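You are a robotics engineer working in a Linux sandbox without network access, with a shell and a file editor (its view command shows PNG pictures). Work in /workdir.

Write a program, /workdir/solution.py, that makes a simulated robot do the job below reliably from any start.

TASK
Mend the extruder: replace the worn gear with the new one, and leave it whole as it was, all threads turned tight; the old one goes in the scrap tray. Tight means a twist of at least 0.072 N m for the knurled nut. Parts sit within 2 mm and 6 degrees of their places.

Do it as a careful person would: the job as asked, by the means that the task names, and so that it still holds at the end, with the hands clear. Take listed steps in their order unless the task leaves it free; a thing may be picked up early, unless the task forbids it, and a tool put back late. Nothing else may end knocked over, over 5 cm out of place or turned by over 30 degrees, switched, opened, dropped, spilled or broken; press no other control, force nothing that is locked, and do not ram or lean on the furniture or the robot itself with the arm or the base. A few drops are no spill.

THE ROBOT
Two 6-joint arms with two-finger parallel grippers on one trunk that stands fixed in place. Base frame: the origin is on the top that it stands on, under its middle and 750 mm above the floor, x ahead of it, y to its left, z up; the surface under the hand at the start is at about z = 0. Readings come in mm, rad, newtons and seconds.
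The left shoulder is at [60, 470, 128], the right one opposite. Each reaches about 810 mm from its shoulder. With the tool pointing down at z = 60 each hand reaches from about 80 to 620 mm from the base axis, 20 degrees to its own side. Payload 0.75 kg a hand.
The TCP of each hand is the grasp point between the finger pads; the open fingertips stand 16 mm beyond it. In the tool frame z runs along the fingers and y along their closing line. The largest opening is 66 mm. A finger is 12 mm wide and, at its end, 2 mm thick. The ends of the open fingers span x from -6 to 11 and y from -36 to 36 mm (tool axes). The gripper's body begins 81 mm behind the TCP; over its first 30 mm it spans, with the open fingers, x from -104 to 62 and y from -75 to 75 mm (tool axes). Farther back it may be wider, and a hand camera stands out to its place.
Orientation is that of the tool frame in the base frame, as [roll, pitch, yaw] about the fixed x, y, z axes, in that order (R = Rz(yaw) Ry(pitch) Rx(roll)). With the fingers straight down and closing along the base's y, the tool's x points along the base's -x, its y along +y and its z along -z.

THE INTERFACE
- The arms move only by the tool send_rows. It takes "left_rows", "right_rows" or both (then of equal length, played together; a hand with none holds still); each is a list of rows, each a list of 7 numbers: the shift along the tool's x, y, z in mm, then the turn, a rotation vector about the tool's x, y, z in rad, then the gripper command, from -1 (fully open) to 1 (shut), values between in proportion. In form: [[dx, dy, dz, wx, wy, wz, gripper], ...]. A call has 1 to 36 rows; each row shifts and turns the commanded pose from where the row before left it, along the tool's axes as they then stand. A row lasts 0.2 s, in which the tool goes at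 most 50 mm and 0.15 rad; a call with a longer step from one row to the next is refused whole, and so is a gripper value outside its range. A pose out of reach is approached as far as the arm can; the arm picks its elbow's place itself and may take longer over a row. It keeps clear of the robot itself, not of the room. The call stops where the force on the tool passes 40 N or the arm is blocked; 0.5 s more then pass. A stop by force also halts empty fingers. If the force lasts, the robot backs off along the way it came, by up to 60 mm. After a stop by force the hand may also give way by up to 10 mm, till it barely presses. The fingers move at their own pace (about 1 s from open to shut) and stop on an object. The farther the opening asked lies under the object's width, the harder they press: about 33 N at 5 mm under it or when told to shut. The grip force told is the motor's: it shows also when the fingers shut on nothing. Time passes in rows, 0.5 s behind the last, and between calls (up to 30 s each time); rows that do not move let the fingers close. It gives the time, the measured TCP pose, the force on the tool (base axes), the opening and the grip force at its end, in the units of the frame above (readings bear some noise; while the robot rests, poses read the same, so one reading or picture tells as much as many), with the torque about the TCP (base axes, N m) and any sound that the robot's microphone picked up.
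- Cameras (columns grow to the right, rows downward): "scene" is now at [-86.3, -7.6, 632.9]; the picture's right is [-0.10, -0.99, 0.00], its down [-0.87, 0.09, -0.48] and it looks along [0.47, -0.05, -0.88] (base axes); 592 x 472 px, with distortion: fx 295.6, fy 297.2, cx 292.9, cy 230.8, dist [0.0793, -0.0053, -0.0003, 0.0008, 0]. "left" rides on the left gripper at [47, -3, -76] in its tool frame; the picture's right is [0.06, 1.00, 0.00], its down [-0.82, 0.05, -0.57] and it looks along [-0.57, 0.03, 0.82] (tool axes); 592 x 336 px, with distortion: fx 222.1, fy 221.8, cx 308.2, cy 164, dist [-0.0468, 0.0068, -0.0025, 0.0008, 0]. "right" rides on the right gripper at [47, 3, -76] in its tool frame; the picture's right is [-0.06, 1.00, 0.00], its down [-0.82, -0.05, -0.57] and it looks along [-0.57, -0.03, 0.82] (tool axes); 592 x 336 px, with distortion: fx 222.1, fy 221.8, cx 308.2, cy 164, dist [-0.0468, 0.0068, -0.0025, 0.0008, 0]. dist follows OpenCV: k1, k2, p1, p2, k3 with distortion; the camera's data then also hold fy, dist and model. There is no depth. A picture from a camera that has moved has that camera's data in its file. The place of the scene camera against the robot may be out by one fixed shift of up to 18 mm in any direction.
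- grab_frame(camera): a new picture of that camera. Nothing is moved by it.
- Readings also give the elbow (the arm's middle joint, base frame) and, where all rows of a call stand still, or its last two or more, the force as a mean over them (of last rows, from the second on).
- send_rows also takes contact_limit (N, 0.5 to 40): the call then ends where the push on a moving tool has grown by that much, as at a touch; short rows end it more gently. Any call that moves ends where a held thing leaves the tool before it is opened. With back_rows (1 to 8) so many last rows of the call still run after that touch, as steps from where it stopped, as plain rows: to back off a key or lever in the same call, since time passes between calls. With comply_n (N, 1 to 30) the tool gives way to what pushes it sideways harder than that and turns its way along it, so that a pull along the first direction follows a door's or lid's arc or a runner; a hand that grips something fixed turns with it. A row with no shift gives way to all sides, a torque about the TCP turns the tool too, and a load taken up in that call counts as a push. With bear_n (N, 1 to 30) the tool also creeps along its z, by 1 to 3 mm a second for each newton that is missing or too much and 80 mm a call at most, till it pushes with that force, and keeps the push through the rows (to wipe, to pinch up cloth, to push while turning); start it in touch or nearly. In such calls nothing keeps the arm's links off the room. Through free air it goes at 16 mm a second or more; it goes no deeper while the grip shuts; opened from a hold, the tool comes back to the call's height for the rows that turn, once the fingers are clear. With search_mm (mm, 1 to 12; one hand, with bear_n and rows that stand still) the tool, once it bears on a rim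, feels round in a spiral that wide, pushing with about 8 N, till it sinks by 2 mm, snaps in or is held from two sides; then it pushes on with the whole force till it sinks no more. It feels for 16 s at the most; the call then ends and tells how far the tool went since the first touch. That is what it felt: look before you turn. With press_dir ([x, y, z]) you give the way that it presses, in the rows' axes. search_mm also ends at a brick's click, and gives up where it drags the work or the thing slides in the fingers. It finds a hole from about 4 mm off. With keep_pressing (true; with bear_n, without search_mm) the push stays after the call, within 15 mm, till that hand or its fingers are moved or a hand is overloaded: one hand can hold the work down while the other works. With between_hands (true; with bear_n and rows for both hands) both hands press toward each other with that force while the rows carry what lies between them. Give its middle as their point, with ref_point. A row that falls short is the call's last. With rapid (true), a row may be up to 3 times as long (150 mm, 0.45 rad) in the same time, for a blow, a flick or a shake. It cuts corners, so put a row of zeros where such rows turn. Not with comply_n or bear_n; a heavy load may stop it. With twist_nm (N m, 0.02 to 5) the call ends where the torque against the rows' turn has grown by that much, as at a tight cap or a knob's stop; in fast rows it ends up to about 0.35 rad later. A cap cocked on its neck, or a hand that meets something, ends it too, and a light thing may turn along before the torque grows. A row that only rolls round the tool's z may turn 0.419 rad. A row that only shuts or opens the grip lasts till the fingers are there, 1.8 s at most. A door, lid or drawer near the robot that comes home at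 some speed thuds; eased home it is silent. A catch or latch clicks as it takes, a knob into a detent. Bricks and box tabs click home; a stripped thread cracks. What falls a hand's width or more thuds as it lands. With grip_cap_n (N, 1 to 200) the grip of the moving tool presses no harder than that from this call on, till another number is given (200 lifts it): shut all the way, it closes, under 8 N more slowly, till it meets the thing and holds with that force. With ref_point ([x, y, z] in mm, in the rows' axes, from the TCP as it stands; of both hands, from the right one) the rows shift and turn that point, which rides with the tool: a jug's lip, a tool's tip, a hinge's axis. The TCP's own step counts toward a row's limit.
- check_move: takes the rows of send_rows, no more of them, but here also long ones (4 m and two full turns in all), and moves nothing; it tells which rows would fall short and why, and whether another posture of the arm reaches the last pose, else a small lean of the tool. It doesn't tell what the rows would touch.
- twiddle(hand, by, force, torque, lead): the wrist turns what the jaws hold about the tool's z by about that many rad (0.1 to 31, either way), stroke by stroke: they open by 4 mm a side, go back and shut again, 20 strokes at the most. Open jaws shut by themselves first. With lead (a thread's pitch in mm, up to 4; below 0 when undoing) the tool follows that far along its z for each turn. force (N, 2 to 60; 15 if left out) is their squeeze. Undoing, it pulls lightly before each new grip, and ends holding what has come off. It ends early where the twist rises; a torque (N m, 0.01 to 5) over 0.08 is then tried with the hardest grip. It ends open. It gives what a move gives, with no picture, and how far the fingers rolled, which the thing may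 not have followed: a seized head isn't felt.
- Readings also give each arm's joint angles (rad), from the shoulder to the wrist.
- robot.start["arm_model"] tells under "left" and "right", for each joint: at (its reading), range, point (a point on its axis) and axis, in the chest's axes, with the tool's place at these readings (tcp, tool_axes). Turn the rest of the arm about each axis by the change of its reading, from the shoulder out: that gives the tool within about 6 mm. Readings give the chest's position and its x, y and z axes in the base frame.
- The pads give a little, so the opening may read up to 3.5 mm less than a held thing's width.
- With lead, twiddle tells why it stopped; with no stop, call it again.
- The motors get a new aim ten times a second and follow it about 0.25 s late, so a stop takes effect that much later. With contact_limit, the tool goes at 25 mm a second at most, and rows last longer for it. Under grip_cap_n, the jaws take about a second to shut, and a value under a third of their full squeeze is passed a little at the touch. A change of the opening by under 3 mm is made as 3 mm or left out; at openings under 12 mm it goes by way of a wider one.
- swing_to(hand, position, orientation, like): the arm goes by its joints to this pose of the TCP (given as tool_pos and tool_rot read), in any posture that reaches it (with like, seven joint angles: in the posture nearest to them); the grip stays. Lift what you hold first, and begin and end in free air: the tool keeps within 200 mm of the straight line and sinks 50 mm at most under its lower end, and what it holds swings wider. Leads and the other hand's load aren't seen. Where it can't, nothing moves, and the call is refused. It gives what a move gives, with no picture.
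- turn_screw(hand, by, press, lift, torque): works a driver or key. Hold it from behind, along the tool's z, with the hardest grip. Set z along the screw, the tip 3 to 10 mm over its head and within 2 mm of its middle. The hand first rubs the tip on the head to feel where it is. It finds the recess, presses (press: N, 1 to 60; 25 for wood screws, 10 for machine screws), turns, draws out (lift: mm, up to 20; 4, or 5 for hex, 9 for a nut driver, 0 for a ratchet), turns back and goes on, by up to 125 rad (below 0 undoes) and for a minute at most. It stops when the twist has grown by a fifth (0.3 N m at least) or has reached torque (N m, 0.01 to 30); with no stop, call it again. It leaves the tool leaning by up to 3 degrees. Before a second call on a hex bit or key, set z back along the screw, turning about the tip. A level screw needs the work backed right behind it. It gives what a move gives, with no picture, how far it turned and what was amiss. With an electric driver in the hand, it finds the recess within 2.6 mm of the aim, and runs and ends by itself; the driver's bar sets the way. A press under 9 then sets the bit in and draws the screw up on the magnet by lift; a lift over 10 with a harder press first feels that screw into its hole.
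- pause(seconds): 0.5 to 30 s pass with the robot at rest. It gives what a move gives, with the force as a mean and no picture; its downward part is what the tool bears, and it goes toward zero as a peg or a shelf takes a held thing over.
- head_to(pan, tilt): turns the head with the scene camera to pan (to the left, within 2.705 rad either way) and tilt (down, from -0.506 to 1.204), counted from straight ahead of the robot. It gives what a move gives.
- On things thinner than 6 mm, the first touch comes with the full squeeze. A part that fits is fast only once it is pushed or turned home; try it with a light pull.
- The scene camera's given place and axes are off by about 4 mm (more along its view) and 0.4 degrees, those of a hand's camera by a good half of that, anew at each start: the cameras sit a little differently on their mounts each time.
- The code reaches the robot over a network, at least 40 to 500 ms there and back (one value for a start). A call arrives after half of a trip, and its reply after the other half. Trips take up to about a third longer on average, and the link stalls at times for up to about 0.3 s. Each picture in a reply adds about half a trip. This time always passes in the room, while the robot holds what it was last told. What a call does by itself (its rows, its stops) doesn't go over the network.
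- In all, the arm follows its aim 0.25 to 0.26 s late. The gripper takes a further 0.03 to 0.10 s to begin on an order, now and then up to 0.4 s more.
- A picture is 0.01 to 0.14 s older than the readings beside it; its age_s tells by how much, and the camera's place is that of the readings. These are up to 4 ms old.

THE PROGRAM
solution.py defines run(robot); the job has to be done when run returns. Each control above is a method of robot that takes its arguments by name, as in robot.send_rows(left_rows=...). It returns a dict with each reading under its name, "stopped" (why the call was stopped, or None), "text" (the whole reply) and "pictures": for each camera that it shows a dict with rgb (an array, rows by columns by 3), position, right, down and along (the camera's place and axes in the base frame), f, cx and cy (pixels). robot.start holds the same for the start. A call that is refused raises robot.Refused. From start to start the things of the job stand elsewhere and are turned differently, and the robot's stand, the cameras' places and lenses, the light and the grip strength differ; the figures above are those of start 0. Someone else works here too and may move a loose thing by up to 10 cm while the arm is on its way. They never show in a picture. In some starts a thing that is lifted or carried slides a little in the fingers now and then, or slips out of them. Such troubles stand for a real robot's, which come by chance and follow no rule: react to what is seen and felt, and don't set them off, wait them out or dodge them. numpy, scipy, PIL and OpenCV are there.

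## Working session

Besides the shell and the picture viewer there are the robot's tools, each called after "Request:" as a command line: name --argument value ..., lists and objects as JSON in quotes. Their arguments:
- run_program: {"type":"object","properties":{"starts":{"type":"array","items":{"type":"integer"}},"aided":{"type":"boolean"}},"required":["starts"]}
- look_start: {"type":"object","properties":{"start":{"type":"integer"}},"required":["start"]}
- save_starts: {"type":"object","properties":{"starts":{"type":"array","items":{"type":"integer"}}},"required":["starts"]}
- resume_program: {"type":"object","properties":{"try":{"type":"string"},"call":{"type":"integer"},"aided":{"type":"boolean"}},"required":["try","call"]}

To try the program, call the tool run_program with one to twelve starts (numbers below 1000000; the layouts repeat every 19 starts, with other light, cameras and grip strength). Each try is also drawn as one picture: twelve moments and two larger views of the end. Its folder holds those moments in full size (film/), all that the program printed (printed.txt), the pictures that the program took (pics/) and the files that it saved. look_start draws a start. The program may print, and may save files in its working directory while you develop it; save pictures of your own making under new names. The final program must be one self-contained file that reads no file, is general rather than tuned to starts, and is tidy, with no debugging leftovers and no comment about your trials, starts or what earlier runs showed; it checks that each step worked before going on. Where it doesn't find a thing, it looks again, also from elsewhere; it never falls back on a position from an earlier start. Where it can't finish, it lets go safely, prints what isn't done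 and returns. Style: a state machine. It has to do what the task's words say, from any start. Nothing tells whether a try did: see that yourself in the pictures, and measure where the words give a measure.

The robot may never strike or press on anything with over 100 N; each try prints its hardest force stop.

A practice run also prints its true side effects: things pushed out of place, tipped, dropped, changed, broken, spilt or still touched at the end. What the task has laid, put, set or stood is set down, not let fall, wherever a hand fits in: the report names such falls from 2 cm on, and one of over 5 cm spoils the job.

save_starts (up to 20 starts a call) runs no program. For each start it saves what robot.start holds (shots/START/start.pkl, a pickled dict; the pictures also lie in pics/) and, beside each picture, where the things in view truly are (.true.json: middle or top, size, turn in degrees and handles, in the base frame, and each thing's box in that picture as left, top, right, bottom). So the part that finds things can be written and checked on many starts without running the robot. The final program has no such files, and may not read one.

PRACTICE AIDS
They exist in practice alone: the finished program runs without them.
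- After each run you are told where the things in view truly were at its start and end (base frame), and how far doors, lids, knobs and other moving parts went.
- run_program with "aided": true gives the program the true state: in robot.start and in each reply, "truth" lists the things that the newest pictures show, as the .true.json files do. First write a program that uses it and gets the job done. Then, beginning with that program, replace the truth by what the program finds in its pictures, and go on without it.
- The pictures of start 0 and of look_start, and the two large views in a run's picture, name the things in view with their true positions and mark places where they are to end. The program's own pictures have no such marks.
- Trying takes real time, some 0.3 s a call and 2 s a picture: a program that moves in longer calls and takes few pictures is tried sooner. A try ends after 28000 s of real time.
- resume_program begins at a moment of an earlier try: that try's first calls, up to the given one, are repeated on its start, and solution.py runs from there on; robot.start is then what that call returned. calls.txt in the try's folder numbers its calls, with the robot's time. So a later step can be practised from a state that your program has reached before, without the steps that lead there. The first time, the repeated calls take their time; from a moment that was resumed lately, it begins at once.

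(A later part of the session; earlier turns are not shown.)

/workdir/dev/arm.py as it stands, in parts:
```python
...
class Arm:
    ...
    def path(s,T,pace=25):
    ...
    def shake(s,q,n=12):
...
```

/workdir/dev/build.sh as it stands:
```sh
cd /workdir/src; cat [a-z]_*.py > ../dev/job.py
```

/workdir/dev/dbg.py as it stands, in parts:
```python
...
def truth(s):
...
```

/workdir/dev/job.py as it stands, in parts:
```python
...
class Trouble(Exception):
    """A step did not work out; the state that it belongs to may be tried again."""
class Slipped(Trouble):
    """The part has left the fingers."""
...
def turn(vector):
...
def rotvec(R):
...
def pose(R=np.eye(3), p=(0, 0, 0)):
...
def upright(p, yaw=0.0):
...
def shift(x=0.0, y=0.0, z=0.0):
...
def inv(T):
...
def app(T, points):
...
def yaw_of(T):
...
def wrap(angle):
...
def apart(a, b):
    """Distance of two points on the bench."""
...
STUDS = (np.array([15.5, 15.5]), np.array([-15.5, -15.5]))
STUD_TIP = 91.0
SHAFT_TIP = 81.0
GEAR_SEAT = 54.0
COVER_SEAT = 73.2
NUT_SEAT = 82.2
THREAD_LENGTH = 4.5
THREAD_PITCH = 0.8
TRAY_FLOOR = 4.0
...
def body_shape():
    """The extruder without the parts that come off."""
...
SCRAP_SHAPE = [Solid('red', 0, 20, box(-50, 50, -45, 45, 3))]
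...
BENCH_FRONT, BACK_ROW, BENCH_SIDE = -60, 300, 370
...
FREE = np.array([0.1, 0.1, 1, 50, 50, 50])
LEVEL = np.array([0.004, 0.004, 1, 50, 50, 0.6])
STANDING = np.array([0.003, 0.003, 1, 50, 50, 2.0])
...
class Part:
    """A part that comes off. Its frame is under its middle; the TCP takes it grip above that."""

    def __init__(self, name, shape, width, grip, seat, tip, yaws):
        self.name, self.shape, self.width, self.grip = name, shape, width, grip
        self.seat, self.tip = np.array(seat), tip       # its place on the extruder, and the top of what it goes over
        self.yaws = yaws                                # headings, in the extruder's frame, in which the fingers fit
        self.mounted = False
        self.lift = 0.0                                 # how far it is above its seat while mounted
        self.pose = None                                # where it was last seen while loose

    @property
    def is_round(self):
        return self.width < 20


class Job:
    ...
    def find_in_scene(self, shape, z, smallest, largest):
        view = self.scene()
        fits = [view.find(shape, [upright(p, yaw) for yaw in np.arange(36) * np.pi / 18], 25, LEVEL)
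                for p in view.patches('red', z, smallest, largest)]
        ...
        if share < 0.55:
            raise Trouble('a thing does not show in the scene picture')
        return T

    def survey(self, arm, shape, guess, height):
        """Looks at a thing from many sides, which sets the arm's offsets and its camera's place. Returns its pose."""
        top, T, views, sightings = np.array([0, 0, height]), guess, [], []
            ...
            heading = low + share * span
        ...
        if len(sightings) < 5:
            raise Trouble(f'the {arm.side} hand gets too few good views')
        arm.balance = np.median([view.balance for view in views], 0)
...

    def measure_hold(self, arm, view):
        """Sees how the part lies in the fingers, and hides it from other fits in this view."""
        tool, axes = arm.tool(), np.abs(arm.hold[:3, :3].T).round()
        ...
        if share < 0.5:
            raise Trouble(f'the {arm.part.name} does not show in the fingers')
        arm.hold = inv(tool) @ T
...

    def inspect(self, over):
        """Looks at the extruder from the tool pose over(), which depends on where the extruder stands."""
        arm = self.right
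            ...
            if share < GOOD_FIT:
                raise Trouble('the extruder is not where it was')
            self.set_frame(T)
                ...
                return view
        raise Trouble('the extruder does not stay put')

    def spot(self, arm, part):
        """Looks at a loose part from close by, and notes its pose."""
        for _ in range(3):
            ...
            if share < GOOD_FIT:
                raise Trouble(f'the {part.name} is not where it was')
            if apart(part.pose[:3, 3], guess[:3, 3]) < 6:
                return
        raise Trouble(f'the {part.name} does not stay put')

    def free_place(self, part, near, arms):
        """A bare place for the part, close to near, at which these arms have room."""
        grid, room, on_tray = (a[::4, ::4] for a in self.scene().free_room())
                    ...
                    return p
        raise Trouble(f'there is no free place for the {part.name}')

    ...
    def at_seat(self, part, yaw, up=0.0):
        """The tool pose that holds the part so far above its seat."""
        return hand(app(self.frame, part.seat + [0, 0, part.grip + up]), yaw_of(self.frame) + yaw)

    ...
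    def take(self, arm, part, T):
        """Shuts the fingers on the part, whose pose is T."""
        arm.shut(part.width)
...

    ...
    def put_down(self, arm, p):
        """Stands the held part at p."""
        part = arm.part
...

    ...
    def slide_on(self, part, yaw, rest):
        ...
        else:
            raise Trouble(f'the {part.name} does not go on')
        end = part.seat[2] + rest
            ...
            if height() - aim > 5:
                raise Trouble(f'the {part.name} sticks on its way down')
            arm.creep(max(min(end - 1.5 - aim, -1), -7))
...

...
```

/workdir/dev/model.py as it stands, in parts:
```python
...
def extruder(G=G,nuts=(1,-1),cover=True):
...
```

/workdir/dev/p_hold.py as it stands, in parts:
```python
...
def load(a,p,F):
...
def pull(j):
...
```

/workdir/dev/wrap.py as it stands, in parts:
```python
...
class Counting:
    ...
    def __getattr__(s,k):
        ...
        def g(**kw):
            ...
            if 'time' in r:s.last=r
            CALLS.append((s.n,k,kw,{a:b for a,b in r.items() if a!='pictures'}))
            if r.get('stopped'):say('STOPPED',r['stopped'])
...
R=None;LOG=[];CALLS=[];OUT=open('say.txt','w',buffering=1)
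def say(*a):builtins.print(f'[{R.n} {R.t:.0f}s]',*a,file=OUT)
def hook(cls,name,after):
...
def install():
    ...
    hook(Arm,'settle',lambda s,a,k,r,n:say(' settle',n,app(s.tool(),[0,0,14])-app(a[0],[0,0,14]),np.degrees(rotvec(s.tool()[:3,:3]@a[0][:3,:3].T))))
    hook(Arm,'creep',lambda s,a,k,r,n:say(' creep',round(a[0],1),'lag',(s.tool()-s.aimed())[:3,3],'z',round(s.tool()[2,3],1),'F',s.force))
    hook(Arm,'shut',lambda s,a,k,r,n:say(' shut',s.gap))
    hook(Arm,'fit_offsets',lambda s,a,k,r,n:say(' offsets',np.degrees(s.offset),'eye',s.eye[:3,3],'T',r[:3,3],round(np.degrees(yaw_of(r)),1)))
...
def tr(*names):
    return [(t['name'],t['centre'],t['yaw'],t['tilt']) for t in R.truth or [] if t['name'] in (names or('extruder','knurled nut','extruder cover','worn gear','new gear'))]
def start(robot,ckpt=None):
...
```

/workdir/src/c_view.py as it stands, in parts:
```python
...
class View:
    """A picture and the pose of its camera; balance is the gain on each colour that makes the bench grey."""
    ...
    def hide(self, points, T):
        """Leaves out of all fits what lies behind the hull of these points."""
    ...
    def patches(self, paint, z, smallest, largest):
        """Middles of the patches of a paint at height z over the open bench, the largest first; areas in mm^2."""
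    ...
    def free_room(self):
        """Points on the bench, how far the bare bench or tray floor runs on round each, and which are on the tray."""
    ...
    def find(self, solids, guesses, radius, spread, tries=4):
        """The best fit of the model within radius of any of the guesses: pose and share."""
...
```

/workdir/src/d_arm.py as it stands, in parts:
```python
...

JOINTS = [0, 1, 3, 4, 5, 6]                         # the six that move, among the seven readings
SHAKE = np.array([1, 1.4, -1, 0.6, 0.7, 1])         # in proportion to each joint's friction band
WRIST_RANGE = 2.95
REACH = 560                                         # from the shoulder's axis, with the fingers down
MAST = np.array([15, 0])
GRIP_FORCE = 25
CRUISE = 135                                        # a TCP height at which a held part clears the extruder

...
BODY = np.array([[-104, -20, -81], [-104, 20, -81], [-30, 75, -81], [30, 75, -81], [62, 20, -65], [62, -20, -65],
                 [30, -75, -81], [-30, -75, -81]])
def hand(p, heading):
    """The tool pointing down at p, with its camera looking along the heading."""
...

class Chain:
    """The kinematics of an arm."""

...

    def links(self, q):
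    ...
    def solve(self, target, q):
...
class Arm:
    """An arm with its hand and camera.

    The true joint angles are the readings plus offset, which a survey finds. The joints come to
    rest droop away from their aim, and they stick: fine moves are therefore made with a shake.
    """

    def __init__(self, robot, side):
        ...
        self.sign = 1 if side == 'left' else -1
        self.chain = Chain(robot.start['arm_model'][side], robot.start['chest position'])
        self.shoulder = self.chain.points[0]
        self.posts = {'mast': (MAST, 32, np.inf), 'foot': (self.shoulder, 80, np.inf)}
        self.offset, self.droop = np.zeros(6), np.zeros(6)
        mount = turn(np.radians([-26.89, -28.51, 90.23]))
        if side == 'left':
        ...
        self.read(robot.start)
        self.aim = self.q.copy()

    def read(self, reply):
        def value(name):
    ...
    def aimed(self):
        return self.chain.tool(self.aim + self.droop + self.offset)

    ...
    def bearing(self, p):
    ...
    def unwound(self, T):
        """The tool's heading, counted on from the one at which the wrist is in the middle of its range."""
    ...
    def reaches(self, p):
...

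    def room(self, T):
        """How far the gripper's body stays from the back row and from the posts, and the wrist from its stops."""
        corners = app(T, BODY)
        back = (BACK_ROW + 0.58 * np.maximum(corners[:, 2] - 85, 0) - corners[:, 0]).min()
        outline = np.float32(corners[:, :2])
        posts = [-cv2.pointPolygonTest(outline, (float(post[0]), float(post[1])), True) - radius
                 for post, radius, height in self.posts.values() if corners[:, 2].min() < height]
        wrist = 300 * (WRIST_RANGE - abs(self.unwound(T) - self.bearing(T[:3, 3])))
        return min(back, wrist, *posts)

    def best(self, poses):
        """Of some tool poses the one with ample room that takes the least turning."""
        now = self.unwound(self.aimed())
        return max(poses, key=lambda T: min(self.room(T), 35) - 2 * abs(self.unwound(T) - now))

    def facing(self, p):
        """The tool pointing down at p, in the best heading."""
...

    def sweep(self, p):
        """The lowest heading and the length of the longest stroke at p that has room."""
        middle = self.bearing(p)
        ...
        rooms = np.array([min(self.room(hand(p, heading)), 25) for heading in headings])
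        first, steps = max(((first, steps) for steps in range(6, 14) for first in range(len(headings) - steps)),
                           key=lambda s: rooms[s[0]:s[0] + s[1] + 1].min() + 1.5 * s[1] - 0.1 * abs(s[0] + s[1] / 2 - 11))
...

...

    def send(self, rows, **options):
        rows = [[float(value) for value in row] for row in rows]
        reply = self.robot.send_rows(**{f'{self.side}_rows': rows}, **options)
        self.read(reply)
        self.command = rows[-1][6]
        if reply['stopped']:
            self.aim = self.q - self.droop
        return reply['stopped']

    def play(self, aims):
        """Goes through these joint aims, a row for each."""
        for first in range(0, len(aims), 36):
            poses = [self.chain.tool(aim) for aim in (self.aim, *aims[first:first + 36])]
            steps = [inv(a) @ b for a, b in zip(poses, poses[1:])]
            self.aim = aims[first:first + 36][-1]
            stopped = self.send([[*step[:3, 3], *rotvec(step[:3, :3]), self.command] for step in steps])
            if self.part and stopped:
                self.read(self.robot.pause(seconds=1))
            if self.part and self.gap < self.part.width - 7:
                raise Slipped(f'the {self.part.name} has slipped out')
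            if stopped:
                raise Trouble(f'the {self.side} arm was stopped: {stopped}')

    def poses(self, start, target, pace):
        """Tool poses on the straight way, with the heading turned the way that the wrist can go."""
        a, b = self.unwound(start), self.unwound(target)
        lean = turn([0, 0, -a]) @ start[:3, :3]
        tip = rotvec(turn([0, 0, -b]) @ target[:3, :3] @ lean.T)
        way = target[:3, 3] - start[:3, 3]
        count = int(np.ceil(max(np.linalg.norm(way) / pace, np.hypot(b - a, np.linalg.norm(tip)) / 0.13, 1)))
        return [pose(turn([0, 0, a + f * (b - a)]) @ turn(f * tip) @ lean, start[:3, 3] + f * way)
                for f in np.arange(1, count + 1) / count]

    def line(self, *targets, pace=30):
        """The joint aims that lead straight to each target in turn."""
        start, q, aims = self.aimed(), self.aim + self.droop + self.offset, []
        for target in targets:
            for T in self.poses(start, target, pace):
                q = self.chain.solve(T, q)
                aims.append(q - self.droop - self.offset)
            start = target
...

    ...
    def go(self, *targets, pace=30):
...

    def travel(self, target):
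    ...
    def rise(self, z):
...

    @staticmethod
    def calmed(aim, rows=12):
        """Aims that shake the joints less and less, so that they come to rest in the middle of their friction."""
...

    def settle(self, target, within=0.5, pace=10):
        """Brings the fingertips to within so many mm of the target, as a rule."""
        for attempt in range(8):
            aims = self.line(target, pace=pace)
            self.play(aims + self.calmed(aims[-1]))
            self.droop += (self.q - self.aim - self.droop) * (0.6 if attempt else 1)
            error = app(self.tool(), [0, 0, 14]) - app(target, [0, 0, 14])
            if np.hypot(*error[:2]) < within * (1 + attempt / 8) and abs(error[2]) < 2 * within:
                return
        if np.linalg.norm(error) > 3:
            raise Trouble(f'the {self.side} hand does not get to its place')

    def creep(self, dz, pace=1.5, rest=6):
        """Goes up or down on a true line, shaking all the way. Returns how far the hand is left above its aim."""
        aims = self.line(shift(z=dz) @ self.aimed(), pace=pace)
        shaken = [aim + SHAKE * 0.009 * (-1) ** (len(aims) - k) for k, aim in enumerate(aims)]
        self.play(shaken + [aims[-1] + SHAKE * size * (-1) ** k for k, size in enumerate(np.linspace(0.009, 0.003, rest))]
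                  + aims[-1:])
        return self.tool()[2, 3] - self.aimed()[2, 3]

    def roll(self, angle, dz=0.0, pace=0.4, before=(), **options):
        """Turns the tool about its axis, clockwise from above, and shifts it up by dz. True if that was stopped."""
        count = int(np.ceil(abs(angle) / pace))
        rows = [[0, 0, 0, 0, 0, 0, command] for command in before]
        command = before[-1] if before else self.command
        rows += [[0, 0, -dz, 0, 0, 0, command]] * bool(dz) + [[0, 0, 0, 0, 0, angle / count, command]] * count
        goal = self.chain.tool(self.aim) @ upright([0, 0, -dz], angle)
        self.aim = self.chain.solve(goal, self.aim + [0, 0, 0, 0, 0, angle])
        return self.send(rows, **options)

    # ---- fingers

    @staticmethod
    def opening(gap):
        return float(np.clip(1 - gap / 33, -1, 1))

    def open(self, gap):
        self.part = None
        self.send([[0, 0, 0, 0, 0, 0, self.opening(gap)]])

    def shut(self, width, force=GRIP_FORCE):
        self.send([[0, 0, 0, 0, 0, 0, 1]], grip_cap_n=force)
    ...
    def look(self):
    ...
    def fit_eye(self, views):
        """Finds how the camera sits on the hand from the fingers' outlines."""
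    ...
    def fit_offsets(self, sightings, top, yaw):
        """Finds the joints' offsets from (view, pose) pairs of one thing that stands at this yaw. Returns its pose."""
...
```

View /workdir/tmp/a.png

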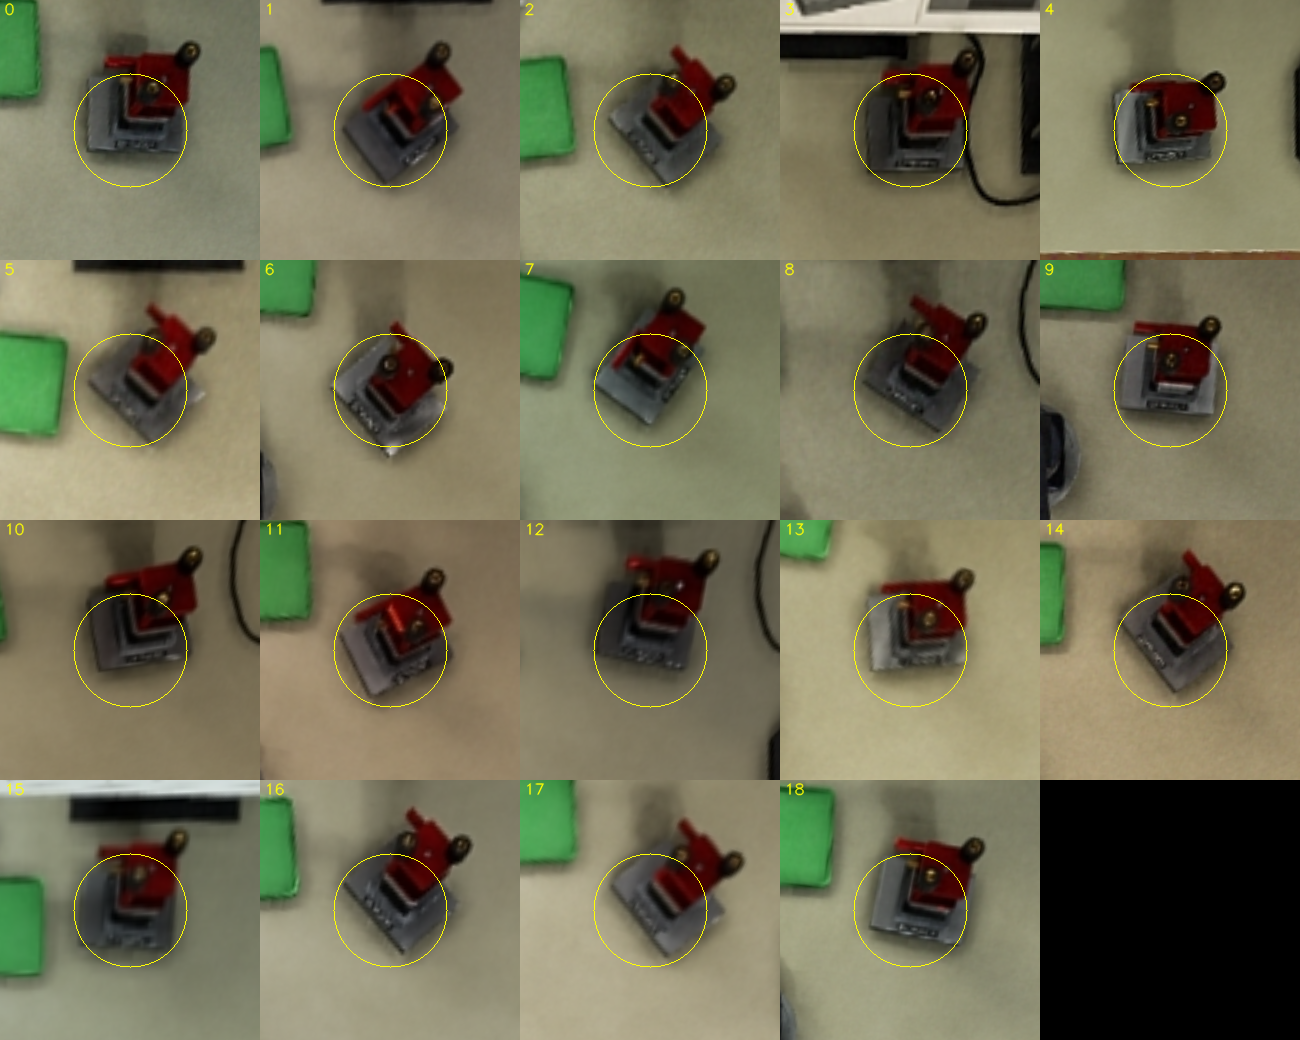

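```bash
cd /workdir; cp -r src tmp/src_old; python - <<'E'
s=open('src/d_arm.py').read()
a=s.index("JOINTS = [0, 1");b=s.index("WRIST_RANGE")
s=s[:a]+'''JOINTS = [0, 1, 3, 4, 5, 6]                         # the six that move, among the seven readings
STIFFNESS = np.array([43, 265, 227, 10.4, 37, 10.4])    # N m / rad
TRAIL = np.array([4.5, 9, 8.5, 2.5, 2.5, 5]) / 1000     # how far friction holds each joint back, 320 mm out
'''+s[b:]
s=s.replace('''    The true joint angles are the readings plus offset, which a survey finds. The joints come to
    rest droop away from their aim, and they stick: fine moves are therefore made with a shake.
''','''    The true joint angles are the readings plus offset, which a survey finds. The joints are soft:
    each order leads the aim by the droop, by the friction and by what a wanted push takes.
''')
s=s.replace('''        self.offset, self.droop = np.zeros(6), np.zeros(6)
''','''        self.offset, self.droop, self.push = np.zeros(6), np.zeros(6), 0.0
''')
s=s.replace('''        self.aim = self.q.copy()

    def read''','''        self.aim = self.sent = self.q

    def read''')
s=s.replace("return self.chain.tool(self.aim + self.droop + self.offset)","return self.chain.tool(self.aim + self.offset)")
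a=s.index("    def room(self, T):");b=s.index("    def best(self")
s=s[:a]+'''    def room(self, T):
        """How far the hand and the forearm stay from the back row and the posts, and the wrist from its stops."""
        def clearance(outline, post):
            return -cv2.pointPolygonTest(np.float32(outline)[:, :2], (float(post[0]), float(post[1])), True)

        corners, wrist = app(T, BODY), app(T, [0, 0, -200])
        back = (BACK_ROW + 0.58 * np.maximum(corners[:, 2] - 85, 0) - corners[:, 0]).min()
        posts = [clearance(corners, post) - radius for post, radius, height in self.posts.values()
                 if corners[:, 2].min() < height]
        forearm = clearance([T[:3, 3], wrist, self.shoulder, wrist], MAST) - 65
        stops = 300 * (WRIST_RANGE - abs(self.unwound(T) - self.bearing(T[:3, 3])))
        return min(back, forearm, stops, *posts)

'''+s[b:]
s=s.replace('''    def sweep(self, p):
        """The lowest heading and the length of the longest stroke at p that has room."""''','''    def sweep(self, p, longest=22):
        """The lowest heading and the length of the longest stroke at p that has room."""''')
s=s.replace("for steps in range(6, 14) for first","for steps in range(6, longest + 1) for first")
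a=s.index("    def send(self, rows");b=s.index("    def poses(self")
s=s[:a]+'''    def send(self, rows, **options):
        rows = [[float(value) for value in row] for row in rows]
        reply = self.robot.send_rows(**{f'{self.side}_rows': rows}, **options)
        self.read(reply)
        self.command = rows[-1][6]
        if reply['stopped']:
            self.read(self.robot.pause(seconds=1))
            self.aim, self.sent, self.push = self.q, self.q - self.droop, 0.0
        if self.part and self.gap < self.part.width - 7:
            raise Slipped(f'the {self.part.name} has slipped out')
        if reply['stopped']:
            raise Trouble(f'the {self.side} arm was stopped: {reply["stopped"]}')

    def order(self, aim, way):
        """The joint order that brings the joints to aim, each from the side that way tells."""
        T, points, axes = self.chain.links(aim + self.offset)
        trail = TRAIL * [1, apart(T[:3, 3], self.shoulder) / 320, 1, 1, 1, 1]
        torques = np.cross(axes, app(T, PAD) - points)[:, 2] * -self.push / 1000
        return aim - self.droop + trail * np.clip(way / 0.001, -1, 1) + torques / STIFFNESS

    def obey(self, orders):
        """Sends joint orders, with as many rows for each as its step takes."""
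        steps = []
        for order in orders:
            step = inv(self.chain.tool(self.sent)) @ self.chain.tool(order)
            count = int(max(np.linalg.norm(step[:3, 3]) / 45, np.linalg.norm(rotvec(step[:3, :3])) / 0.14,
                            np.abs(order - self.sent).max() / 0.3)) + 1
            steps += list(np.linspace(self.sent, order, count + 1)[1:]) if steps else list(np.linspace(self.sent, order, count + 1))
            self.sent = order
        for first in range(0, len(steps) - 1, 36):
            poses = [self.chain.tool(q) for q in steps[first:first + 37]]
            self.sent = steps[first:first + 37][-1]
            self.send([[*D[:3, 3], *rotvec(D[:3, :3]), self.command] for D in (inv(a) @ b for a, b in zip(poses, poses[1:]))])

    def play(self, aims):
        orders = [self.order(b, b - a) for a, b in zip([self.aim, *aims], aims)]
        self.aim = aims[-1]
        self.obey(orders)

'''+s[b:]
s=s.replace("np.linalg.norm(tip)) / 0.13, 1)))","np.linalg.norm(tip)) / 0.12, 1)))")
s=s.replace('''        start, q, aims = self.aimed(), self.aim + self.droop + self.offset, []''','''        start, q, aims = self.aimed(), self.aim + self.offset, []''')
s=s.replace("aims.append(q - self.droop - self.offset)","aims.append(q - self.offset)")
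a=s.index("    @staticmethod\n    def calmed");b=s.index("    # ---- fingers")
s=s[:a]+'''    def settle(self, target, within=0.5, pace=10):
        """Brings the fingertips to within so many mm of the target, as a rule. They must be free."""
        self.go(target, pace=pace)
        for attempt in range(14):
            error = app(self.tool(), PAD) - app(target, PAD)
            self.droop += (self.q - self.aim) * (0.4 if attempt else 0.8)
            if np.hypot(*error[:2]) < within * (1 + attempt / 10) and abs(error[2]) < 2 * within:
                return
            self.obey([self.order(self.aim, (self.aim - self.q) / 2)])
        if np.linalg.norm(error) > 2 + 2 * within:
            raise Trouble(f'the {self.side} hand does not get to its place')

    def glide(self, dz, step=2.0, limit=LIGHT):
        """Goes up or down step by step. False if it meets the limit (N) on the way."""
        count = int(np.ceil(abs(dz) / step))
        for _ in range(count):
            self.go(shift(z=dz / count) @ self.aimed(), pace=1.5)
            if -np.sign(dz) * self.force[2] > limit:
                return False
        return True

    def bear(self, push):
        """Pushes down from where the hand now is with so many N; 0 takes all strain off."""
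        self.aim, orders = self.q, []
        for self.push in np.linspace(self.push, push, int(abs(push - self.push) / 3) + 2)[1:]:
            orders.append(self.order(self.aim, np.zeros(6)))
        self.obey(orders)

    def roll(self, angle, pace=0.4, grip=None, **options):
        """Turns the tool about its axis, clockwise from above, after the fingers have followed the command grip."""
        count = int(np.ceil(abs(angle) / pace))
        rows = [] if grip is None else [[0, 0, 0, 0, 0, 0, grip]]
        rows += [[0, 0, 0, 0, 0, angle / count, self.command if grip is None else grip]] * count
        change = np.array([0, 0, 0, 0, 0, angle])
        self.sent = self.chain.solve(self.chain.tool(self.sent) @ upright([0, 0, 0], angle), self.sent + change)
        self.aim = self.aim + change
        self.send(rows, **options)

'''+s[b:]
s=s.replace('''GRIP_FORCE = 25
''','''PAD = np.array([0, 0, 11])                          # where the fingertips hold, in the tool frame
HARD, SOFT = 200, 12                                # caps on the grip, N
LIGHT = 7                                           # a force reading that tells a touch from the joints' friction
''')
s=s.replace("def shut(self, width, force=GRIP_FORCE):","def shut(self, width, force=HARD):")
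s=s.replace('''class Chain:''','''def leaning(p, heading, lean):
    """The tool with its fingertips at p, swung up from pointing down toward the heading."""
    T = hand([0, 0, 0], heading) @ pose(turn([0, -lean, 0]))
    return pose(T[:3, :3], p - app(T, PAD + [3.6, 0, 0]))


class Chain:''')
open('src/d_arm.py','w').write(s)
E
cat > src/e_job.py <<'E'
# ---------------------------------------------------------------- the job

GOOD_FIT = 0.65
HOLD_SPREAD = np.array([0.004, 0.04, 0.004, 3, 0.4, 2])     # how a part may lie in the fingers, in the tool's axes
POST_GRIP = 64.5                                            # the height at which the left hand holds a post
POST_LEAN = np.radians(70)
STROKE_GAP = 28


class Part:
    """A part that comes off. Its frame is under its middle; the TCP takes it grip above that."""

    def __init__(self, name, shape, width, grip, seat, tip, yaws):
        self.name, self.shape, self.width, self.grip = name, shape, width, grip
        self.seat, self.tip = np.array(seat), tip       # its place on the extruder, and the top of what it goes over
        self.yaws = yaws                                # headings, in the extruder's frame, in which the fingers fit
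        self.mounted = False
        self.lift = 0.0                                 # how far it is above its seat while mounted
        self.pose = None                                # where it was last seen while loose

    @property
    def is_round(self):
        return self.width < 20


class Job:
    def __init__(self, robot):
        self.robot = robot
        self.right, self.left = Arm(robot, 'right'), Arm(robot, 'left')
        any_way, between_posts = np.arange(24) * np.pi / 12, np.radians([45, 225, 33, 57, 213, 237])
        self.nuts = [Part('knurled nut', nut_shape, 18, 18.7, [*stud, NUT_SEAT], STUD_TIP, any_way) for stud in STUDS]
        self.cover = Part('cover', cover_shape, 42, 17.7, [0, 0, COVER_SEAT], STUD_TIP, np.arange(4) * np.pi / 2)
        self.worn = Part('worn gear', worn_gear_shape, 18, 25.5, [0, 0, GEAR_SEAT], SHAFT_TIP, between_posts)
        self.new = Part('new gear', new_gear_shape, 18, 25.5, [0, 0, GEAR_SEAT], SHAFT_TIP, between_posts)
        self.parts = [*self.nuts, self.cover, self.worn, self.new]
        for part in self.parts[:4]:
            part.mounted = True
        self.frame = self.scrap = None
        self.table = self.first_yaw = 0.0
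        self.scene_error = np.zeros(3)
        self.scrapped, self.tight = False, set()

    # ---- looking

    def scene(self):
        picture = self.robot.grab_frame(camera='scene')['pictures']['scene']
        axes = turn(rotvec(np.array([picture['right'], picture['down'], picture['along']]).T))
        return View(picture, pose(axes, picture['position'] - self.scene_error))

    def extruder_shape(self):
        return body_shape() + [solid for part in self.parts if part.mounted
                               for solid in part.shape(*(part.seat + [0, 0, part.lift]))]

    def set_frame(self, T):
        top = app(T, [0, 0, 80])
        self.frame = upright(top - [0, 0, 80], yaw_of(T))
        self.right.posts['extruder'] = self.left.posts['extruder'] = (top, 40, 112)

    def find_in_scene(self, shape, z, smallest, largest):
        view = self.scene()
        fits = [view.find(shape, [upright(p, yaw) for yaw in np.arange(36) * np.pi / 18], 25, LEVEL)
                for p in view.patches('red', z, smallest, largest)]
        T, share = max(fits, key=lambda fit: fit[1], default=(None, 0))
        if share < 0.55:
            raise Trouble('a thing does not show in the scene picture')
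        return T

    def survey(self, arm, shape, guess, height):
        """Looks at a thing from many sides, which sets the arm's offsets and its camera's place. Returns its pose."""
        top, T, views, sightings = np.array([0, 0, height]), guess, [], []
        low, span = arm.sweep(app(guess, top + [0, 0, 60]), 13)
        for share, ahead, aside, up in ((0.5, -20, 0, 85), (0.5, 0, 0, 55), (0.25, -10, 35, 60), (0, 0, 0, 55),
                                        (0.25, -10, -35, 60), (0.5, -45, 0, 65), (0.75, 0, 20, 55), (1, -10, 0, 55)):
            heading = low + share * span
            target = hand(app(T, top) + turn([0, 0, heading]) @ [ahead, aside, up + max(70 - height, 0)], heading)
            if views and arm.room(target) < 10:
                continue
            arm.travel(target)
            arm.droop += 0.7 * (arm.q - arm.aim)
            views.append(arm.look())
            seen, fit = views[-1].find(shape, [T], 15, FREE) if sightings else (T, 0)
            if fit < GOOD_FIT:
                seen, fit = views[-1].find(shape, [T @ upright([0, 0, 0], a) for a in np.arange(-3, 4) * 0.1], 70, FREE)
            if fit > GOOD_FIT:
                T = seen
                sightings.append((views[-1], seen))
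        if len(sightings) < 5:
            raise Trouble(f'the {arm.side} hand gets too few good views')
        arm.balance = np.median([view.balance for view in views], 0)
        arm.fit_eye(views)
        return arm.fit_offsets(sightings, top, yaw_of(guess))

    def measure_hold(self, arm, view):
        """Sees how the part lies in the fingers, and hides it from other fits in this view."""
        tool, axes = arm.tool(), np.abs(arm.hold[:3, :3].T).round()
        spread = np.r_[axes @ HOLD_SPREAD[:3], axes @ HOLD_SPREAD[3:]]
        T, share = view.fit(arm.part.shape(), tool @ arm.hold, spread)
        if share < 0.5:
            raise Trouble(f'the {arm.part.name} does not show in the fingers')
        arm.hold = inv(tool) @ T
        view.hide(arm.part.shape()[0].corners * [1.1, 1.1, 1], T)

    def inspect(self, over):
        """Looks at the extruder from the tool pose over(), which depends on where the extruder stands."""
        arm = self.right
        for _ in range(3):
            arm.travel(over())
            view = arm.look()
            if arm.part:
                self.measure_hold(arm, view)
            guess = upright([*self.frame[:2, 3], self.table], yaw_of(self.frame))
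            T, share = view.find(self.extruder_shape(), [guess], 12, LEVEL)
            if share < GOOD_FIT:
                raise Trouble('the extruder is not where it was')
            self.set_frame(T)
            if apart(T[:3, 3], guess[:3, 3]) < 5:
                return view
        raise Trouble('the extruder does not stay put')

    def spot(self, arm, part):
        """Looks at a loose part from close by, and notes its pose."""
        for _ in range(3):
            guess = part.pose
            arm.travel(arm.facing(guess[:3, 3] + [0, 0, part.grip + 35]))
            part.pose, share = arm.look().find(part.shape(), [guess], 30, STANDING)
            if share < GOOD_FIT:
                raise Trouble(f'the {part.name} is not where it was')
            if apart(part.pose[:3, 3], guess[:3, 3]) < 6:
                return
        raise Trouble(f'the {part.name} does not stay put')

    def free_place(self, part, near, arms):
        """A bare place for the part, close to near, at which these arms have room."""
        grid, room, on_tray = (a[::4, ::4] for a in self.scene().free_room())
        grid[..., 2] = self.table + TRAY_FLOOR * on_tray
        usable = (room > part.width / 2 + 18) & (grid[..., 0] > 10)
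        cost = np.linalg.norm(grid[..., :2] - near[:2], axis=2) - np.minimum(room, 50) + 100 * on_tray * (len(arms) == 1)
        others = [other.pose[:3, 3] for other in self.parts if other is not part and other.pose is not None]
        for need in (25, 10):
            for p in grid[usable][np.argsort(cost[usable])]:
                if all(apart(p, other) > 60 for other in others) and all(
                        arm.reaches(p) and arm.room(arm.facing(p + [0, 0, part.grip])) > need for arm in arms):
                    return p
        raise Trouble(f'there is no free place for the {part.name}')

    # ---- handling

    def at_seat(self, part, yaw, up=0.0):
        """The tool pose that holds the part so far above its seat."""
        return hand(app(self.frame, part.seat + [0, 0, part.grip + up]), yaw_of(self.frame) + yaw)

    def best_yaw(self, part):
        return yaw_of(self.right.best([self.at_seat(part, yaw) for yaw in part.yaws])) - yaw_of(self.frame)

    def take(self, arm, part, T):
        """Shuts the fingers on the part, whose pose is T."""
        arm.shut(part.width)
        tool = arm.tool()
        yaw = yaw_of(tool) if part.is_round else yaw_of(tool) + np.round(wrap(yaw_of(T) - yaw_of(tool)) / (np.pi / 2)) * np.pi / 2
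        arm.part, arm.hold = part, inv(tool) @ upright(T[:3, 3], yaw)
        arm.hold[1, 3] = 0
        arm.bear(0)

    def pick_up(self, arm, part):
        arm.open(part.width + 18)
        self.spot(arm, part)
        p = part.pose[:3, 3] + [0, 0, part.grip]
        target = arm.facing(p) if part.is_round else arm.best([hand(p, yaw_of(part.pose) + yaw) for yaw in part.yaws])
        target = target @ shift(x=-2)
        arm.go(shift(z=30) @ target)
        arm.settle(shift(z=6) @ target, 1.5)
        arm.settle(target, 0.8, 3)
        self.take(arm, part, part.pose)
        part.pose = None
        arm.rise(target[2, 3] + 25)

    def put_down(self, arm, p):
        """Stands the held part at p."""
        part = arm.part
        heading = yaw_of(arm.facing(p + [0, 0, part.grip]))
        yaw = heading + yaw_of(hand([0, 0, 0], 0) @ arm.hold)
        arm.travel(upright(p + [0, 0, 30], yaw) @ inv(arm.hold))
        self.measure_hold(arm, arm.look())
        arm.settle(upright(p + [0, 0, 6], yaw) @ inv(arm.hold), 1.5)
        if arm.glide(-22):
            raise Trouble(f'the {part.name} finds no ground')
        arm.bear(0)
        T = arm.tool() @ arm.hold
        part.pose = upright([*T[:2, 3], p[2]], yaw_of(T))
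        arm.open(part.width + 16)
        arm.rise(p[2] + part.grip + 35)

    def stand_back(self, arm):
        arm.travel(hand([190, 340 * arm.sign, 200], arm.bearing([190, 340 * arm.sign])))

    def height(self):
        """How high the part in the right hand is on the extruder."""
        return app(inv(self.frame) @ self.right.tool() @ self.right.hold, [0, 0, 0])[2]

    def grasp(self, part, yaw):
        """Takes hold of the cover or the gear on the extruder."""
        arm = self.right
        arm.open(part.width + 12)
        self.inspect(lambda: self.at_seat(part, yaw, 45))
        target = self.at_seat(part, yaw) @ shift(x=-2)
        arm.settle(shift(z=part.tip - part.seat[2]) @ target, 1.2)
        arm.settle(target, 0.7, 5)
        self.take(arm, part, self.frame @ shift(*part.seat))

    def draw_off(self, part):
        """Lifts the part in the fingers straight off the extruder. False if it does not follow a light pull."""
        arm = self.right
        if not (arm.glide(6, 1.5) and arm.glide(part.tip + 3 - self.height(), 3, LIGHT + 2)):
            arm.bear(0)
            return False
        part.mounted, part.lift = False, 0.0
        arm.rise(CRUISE)
        return True

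    def slide_on(self, part, yaw, rest):
        """Lowers the held part over its shaft or studs until it is no more than rest above its seat."""
        arm = self.right

        def over(z):
            return self.frame @ upright([*part.seat[:2], z], yaw) @ inv(arm.hold)

        self.inspect(lambda: over(STUD_TIP + 28))
        for miss in ((0, 0), (0, 0), (1, 0), (-1, 0), (0, 1), (0, -1)):
            arm.settle(over(part.tip + 7), 1.2)
            self.inspect(lambda: over(part.tip + 7))
            arm.settle(over(part.tip + 2) @ shift(*miss), 0.4, 3)
            arm.glide(-7, 1)
            if self.height() < part.tip - 3:
                break
            arm.bear(0)
        else:
            raise Trouble(f'the {part.name} does not go on')
        part.mounted, part.lift = True, rest
        arm.glide(part.seat[2] - self.height() - 6, 2, LIGHT + 2)
        if self.height() > part.seat[2] + rest + 1.5:
            raise Trouble(f'the {part.name} sticks on its way down')

    def let_go(self):
        arm = self.right
        arm.bear(0)
        arm.open(arm.part.width + 10)
        arm.go(shift(z=25) @ arm.aimed(), pace=5)
        arm.rise(CRUISE - 10)

    def swivel(self, angle):
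        """Turns the extruder on the bench by the cover in the fingers."""
        arm = self.right
        before = yaw_of(arm.tool())
        arm.roll(-angle, 0.06)
        self.set_frame(self.frame @ upright([0, 0, 0], wrap(yaw_of(arm.tool()) - before)))
        arm.bear(0)

    def swivel_grip(self, angle):
        """The heading for the cover, in the extruder's frame, that has room before and after a turn by angle."""
        arm = self.right

        def room(yaw):
            T = self.at_seat(self.cover, yaw)
            stops = 300 * (WRIST_RANGE - abs(arm.unwound(T) + angle - arm.bearing(T[:3, 3])))
            return min(stops, *(arm.room(self.at_seat(self.cover, yaw + a)) for a in np.linspace(0, angle, 5)))

        return max(self.cover.yaws, key=room)

    # ---- holding down

    @staticmethod
    def at_post(frame, stud, heading, back=0.0, up=0.0, lean=POST_LEAN):
        """The left tool's pose with the fingertips round a post, or so far back and up from there."""
        return leaning(app(frame, [*stud, POST_GRIP + up]) - turn([0, 0, heading]) @ [back, 0, 0], heading, lean)

    def way_to_post(self, frame, stud, heading):
        """The poses through which the left hand comes: over the bench, for a look, in front of the post, at it."""
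        return [hand([170, 50, 170], heading), self.at_post(frame, stud, heading, 70, 65, np.radians(35)),
                self.at_post(frame, stud, heading, 45, 15), self.at_post(frame, stud, heading)]

    def plan_hold(self, turns):
        """The best of these turns of the extruder, with the post and the headings of the left and the right hand."""
        plans = []
        for angle in turns:
            frame = self.frame @ upright([0, 0, 0], angle)
            for stud in STUDS:
                inward = np.arctan2(-stud[1], -stud[0])
                yaws = [inward + a for a in np.radians([0, -12, 12])]
                rooms = [min(self.right.room(self.at_seat(self.worn, yaw + angle)), 25) - 10 * abs(yaw - inward)
                         for yaw in yaws]
                for aslant in np.radians([-36, -30, -24, -18, -12, 12, 18, 24, 30, 36]):
                    heading = self.left.bearing(app(frame, [*stud, 0])) + aslant
                    skew = abs(wrap(heading - yaw_of(frame) - inward))
                    if skew < 0.4:
                        room = min(25, *(self.left.room(T) for T in self.way_to_post(frame, stud, heading)[1:]))
                        merit = room + max(rooms) - 10 * abs(angle) - 5 * bool(angle) - 4 * abs(aslant) - 80 * skew ** 2
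                        plans.append((merit, angle, stud, heading, yaws[int(np.argmax(rooms))]))
        if not plans:
            raise Trouble('the left hand cannot get at a post')
        return max(plans, key=lambda plan: plan[0])[1:]

    def hold_down(self, stud, heading):
        arm = self.left
        arm.open(20)
        entry, lookout, _, _ = self.way_to_post(self.frame, stud, heading)
        arm.travel(entry)
        arm.go(lookout)
        frame, share = arm.look().find(self.extruder_shape(), [self.frame], 30, FREE)
        if share < GOOD_FIT:
            raise Trouble('the left hand does not see the extruder')
        _, _, front, there = self.way_to_post(frame, stud, heading)
        arm.settle(front, 3, 20)
        arm.settle(self.at_post(frame, stud, heading, 14), 1.2)
        arm.settle(there, 1.2, 5)
        arm.shut(8)
        arm.bear(12)

    def release_post(self):
        arm = self.left
        arm.bear(0)
        arm.open(20)
        heading = yaw_of(arm.aimed())
        back = pose(p=turn([0, 0, heading]) @ [-50, 0, 15]) @ arm.aimed()
        arm.go(back, pace=10)
        arm.go(hand([170, 50, 170], heading))

    # ---- nuts

    def stroke(self, nut, sense, force):
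        """Turns the nut by one stroke of the wrist (sense 1 is clockwise), and keeps hold. Returns the angle."""
        arm = self.right
        low, span = arm.sweep(self.at_seat(nut, 0)[:3, 3])
        start = low + span * (sense > 0)

        def grip(up=0.0):
            return self.at_seat(nut, start - yaw_of(self.frame), nut.lift + up)

        if apart(arm.aimed()[:3, 3], grip()[:3, 3]) < 5 and arm.aimed()[2, 3] < grip(6)[2, 3]:
            arm.part = None
            arm.roll(arm.unwound(arm.aimed()) - start, grip=arm.opening(STROKE_GAP))
            self.inspect(grip)
        else:
            arm.open(STROKE_GAP)
            self.inspect(lambda: grip(28))
            arm.settle(grip(14), 1.2)
        arm.settle(grip(), 0.7, 5)
        arm.roll(sense * span, grip=1, grip_cap_n=force)
        if not nut.width - 4.5 < arm.gap < nut.width + 2:
            raise Trouble('the fingers miss the nut')
        nut.lift = float(np.clip(nut.lift - sense * span * THREAD_PITCH / (2 * np.pi), 0, THREAD_LENGTH))
        return span

    # ---- states

    def locate(self):
        for arm in (self.right, self.left):
            T = arm.aimed()
            arm.go(hand([min(T[0, 3] - 50, 230), T[1, 3], max(T[2, 3], 200)], yaw_of(T)))
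            self.stand_back(arm)
        self.set_frame(self.find_in_scene(self.extruder_shape(), 80, 500, 3500))
        return self.measure

    def measure(self):
        guess = self.frame
        self.set_frame(self.survey(self.right, self.extruder_shape(), guess, 80))
        self.table, self.first_yaw = self.frame[2, 3], yaw_of(self.frame)
        self.scene_error += (guess - self.frame)[:3, 3] * [1, 1, 0]
        return self.measure_tray

    def measure_tray(self):
        self.stand_back(self.right)
        self.scrap = self.survey(self.left, SCRAP_SHAPE, self.find_in_scene(SCRAP_SHAPE, 15, 5000, 14000), 20)
        self.stand_back(self.left)
        return self.take_off_nut

    def take_off_nut(self):
        arm, nut = self.right, next((nut for nut in self.nuts if nut.mounted), None)
        if nut is None:
            return self.take_off_cover
        place = self.free_place(nut, self.frame[:3, 3], [arm])
        turns = nut.lift / THREAD_PITCH
        while turns < 2 * THREAD_LENGTH / THREAD_PITCH:
            turns += self.stroke(nut, -1, SOFT if turns else HARD) / (2 * np.pi)
            if turns > THREAD_LENGTH / THREAD_PITCH + 0.5:
                self.take(arm, nut, arm.tool() @ inv(hand([0, 0, nut.grip], 0)))
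                if self.draw_off(nut):
                    self.put_down(arm, place)
                    return self.take_off_nut
        raise Trouble('a nut does not come off')

    def take_off_cover(self):
        place = self.free_place(self.cover, self.frame[:3, 3], [self.right])
        angle = self.plan_hold(np.radians(np.arange(-90, 91, 7.5)))[0]
        self.grasp(self.cover, self.swivel_grip(angle))
        if angle:
            self.swivel(angle)
        if not self.draw_off(self.cover):
            raise Trouble('the cover does not come off')
        self.put_down(self.right, place)
        return self.take_off_gear

    def take_off_gear(self):
        arm, gear = self.right, self.worn
        self.inspect(lambda: self.at_seat(gear, self.best_yaw(gear), 55))
        self.stand_back(arm)
        place = self.free_place(gear, np.array([190, 0]), [arm, self.left])
        _, stud, heading, yaw = self.plan_hold([0.0])
        self.hold_down(stud, heading)
        self.grasp(gear, yaw)
        while self.height() < GEAR_SEAT + 3 and arm.glide(1, 1, 30):
            pass
        arm.bear(0)
        if not self.draw_off(gear):
            raise Trouble('the worn gear does not come off')
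        self.release_post()
        self.stand_back(self.left)
        self.put_down(arm, place)
        return self.scrap_gear

    def scrap_gear(self):
        arm = self.left
        self.stand_back(self.right)
        self.pick_up(arm, self.worn)
        self.put_down(arm, app(self.scrap, [0, 0, TRAY_FLOOR]))
        self.scrapped = True
        self.stand_back(arm)
        return self.fit_gear

    def put_on(self, part, rest=0.0):
        arm = self.right
        self.pick_up(arm, part)
        in_hand = yaw_of(hand([0, 0, 0], 0) @ arm.hold)
        self.slide_on(part, self.best_yaw(part) + in_hand if part.is_round else 0.0, rest)

    def fit_gear(self):
        view = self.scene()
        self.new.pose = upright(max((p for p in view.patches('brass', 20, 50, 600) if apart(p, self.frame[:3, 3]) > 90 and p[0] < 270),
                                    key=lambda p: -abs(p[1] - 50)) + [0, 0, TRAY_FLOOR])
        self.put_on(self.new, 1)
        self.let_go()
        return self.press_gear

    def press_gear(self):
        return None

    def work(self, state):
        while state:
            state = state()


def run(robot):
    job = Job(robot)
    job.work(job.locate)
E
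python - <<'E'
s=open('/workdir/dev/wrap.py').read()
a=s.index("    hook(Arm,'creep'");b=s.index("    hook(Arm,'shut'")
s=s[:a]+'''    hook(Arm,'glide',lambda s,a,k,r,n:say(' glide',round(a[0],1),r,'lag',(s.tool()-s.aimed())[:3,3],'z',round(s.tool()[2,3],1),'Fz',[c[3][s.side+'_contact_force'][2] for c in CALLS[len(CALLS)-n:]]))
    hook(Arm,'roll',lambda s,a,k,r,n:say(' roll',round(a[0],2),'lag',(s.tool()-s.aimed())[:3,3],'J6',round(1000*(s.sent-s.q)[5],1),'M',s.moment,'F',s.force,'gap',s.gap,R.last[s.side+'_finger_force']))
    hook(Arm,'bear',lambda s,a,k,r,n:say(' bear',a[0],'moved',(s.tool()-s.aimed())[:3,3],'F',s.force))
    hook(Job,'plan_hold',lambda s,a,k,r,n:say(' plan',np.degrees(r[0]),r[1],np.degrees(r[2:])))
    job.print=say
'''+s[b:]
open('/workdir/dev/wrap.py','w').write(s)
E
sh dev/build.sh
cat > tmp/p.py <<'E'
import sys;sys.path.insert(0,'/workdir/dev')
from dbg import *
class Rb:pass
for s in range(19):
    r=Rb();r.start=pickle.load(open(f'shots/{s}/start.pkl','rb'));j=Job(r);t=truth(s)['extruder']
    j.set_frame(upright([*t['centre'][:2],0],np.radians(t['yaw'])))
    import time;t0=time.time()
    ang,stud,h,yaw=j.plan_hold(np.radians(np.arange(-90,91,7.5)));g=j.swivel_grip(ang)
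    sw=[np.degrees(j.right.sweep(j.at_seat(n,0)[:3,3])[1]).round() for n in j.nuts]
    j.set_frame(j.frame@upright([0,0,0],ang));way=j.way_to_post(j.frame,stud,h);a=j.left
    a.aim=a.chain.solve(hand([190,340,200],-.8),a.aim)
    aims=a.line(*way);rooms=[a.room(a.chain.tool(q)) for q in aims]
    print(s,t['centre'][:2],t['yaw'],'turn',np.degrees(ang).round(),stud[0],'h',np.degrees(h).round(),'skew',np.degrees(wrap(h-yaw_of(j.frame)-np.arctan2(-stud[1],-stud[0]))).round(),'yaw',np.degrees(yaw).round(),'rooms',round(min(rooms)),round(j.right.room(j.at_seat(j.worn,yaw))),'q',np.degrees(aims[-1]).round(),'step',np.abs(np.diff(aims,axis=0)).max().round(2),'J3min',np.degrees(np.array(aims)[:,2].min()).round(),sw)
print(np.degrees(r.start['arm_model']['left']['range']))
E
OMP_NUM_THREADS=1 python tmp/p.py
```

```text
Traceback (most recent call last):
  File "/workdir/tmp/p.py", line 8, in <module>
    ang,stud,h,yaw=j.plan_hold(np.radians(np.arange(-90,91,7.5)));g=j.swivel_grip(ang)
                   ~~~~~~~~~~~^^^^^^^^^^^^^^^^^^^^^^^^^^^^^^^^^^^
  File "/workdir/dev/job.py", line 1050, in plan_hold
    rooms = [min(self.right.room(self.at_seat(self.worn, yaw + angle)), 25) - 10 * abs(yaw - inward)
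                 ~~~~~~~~~~~~~~~^^^^^^^^^^^^^^^^^^^^^^^^^^^^^^^^^^^^^^
  File "/workdir/dev/job.py", line 535, in room
    posts = [clearance(corners, post) - radius for post, radius, height in self.posts.values()
             ~~~~~~~~~^^^^^^^^^^^^^^^
  File "/workdir/dev/job.py", line 531, in clearance
    return -cv2.pointPolygonTest(np.float32(outline)[:, :2], (float(post[0]), float(post[1])), True)
            ~~~~~~~~~~~~~~~~~~~~^^^^^^^^^^^^^^^^^^^^^^^^^^^^^^^^^^^^^^^^^^^^^^^^^^^^^^^^^^^^^^^^^^^^
cv2.error: OpenCV(4.12.0) /io/opencv/modules/imgproc/src/geometry.cpp:105: error: (-215:Assertion failed) total >= 0 && (depth == CV_32S || depth == CV_32F) in function 'pointPolygonTest'
```

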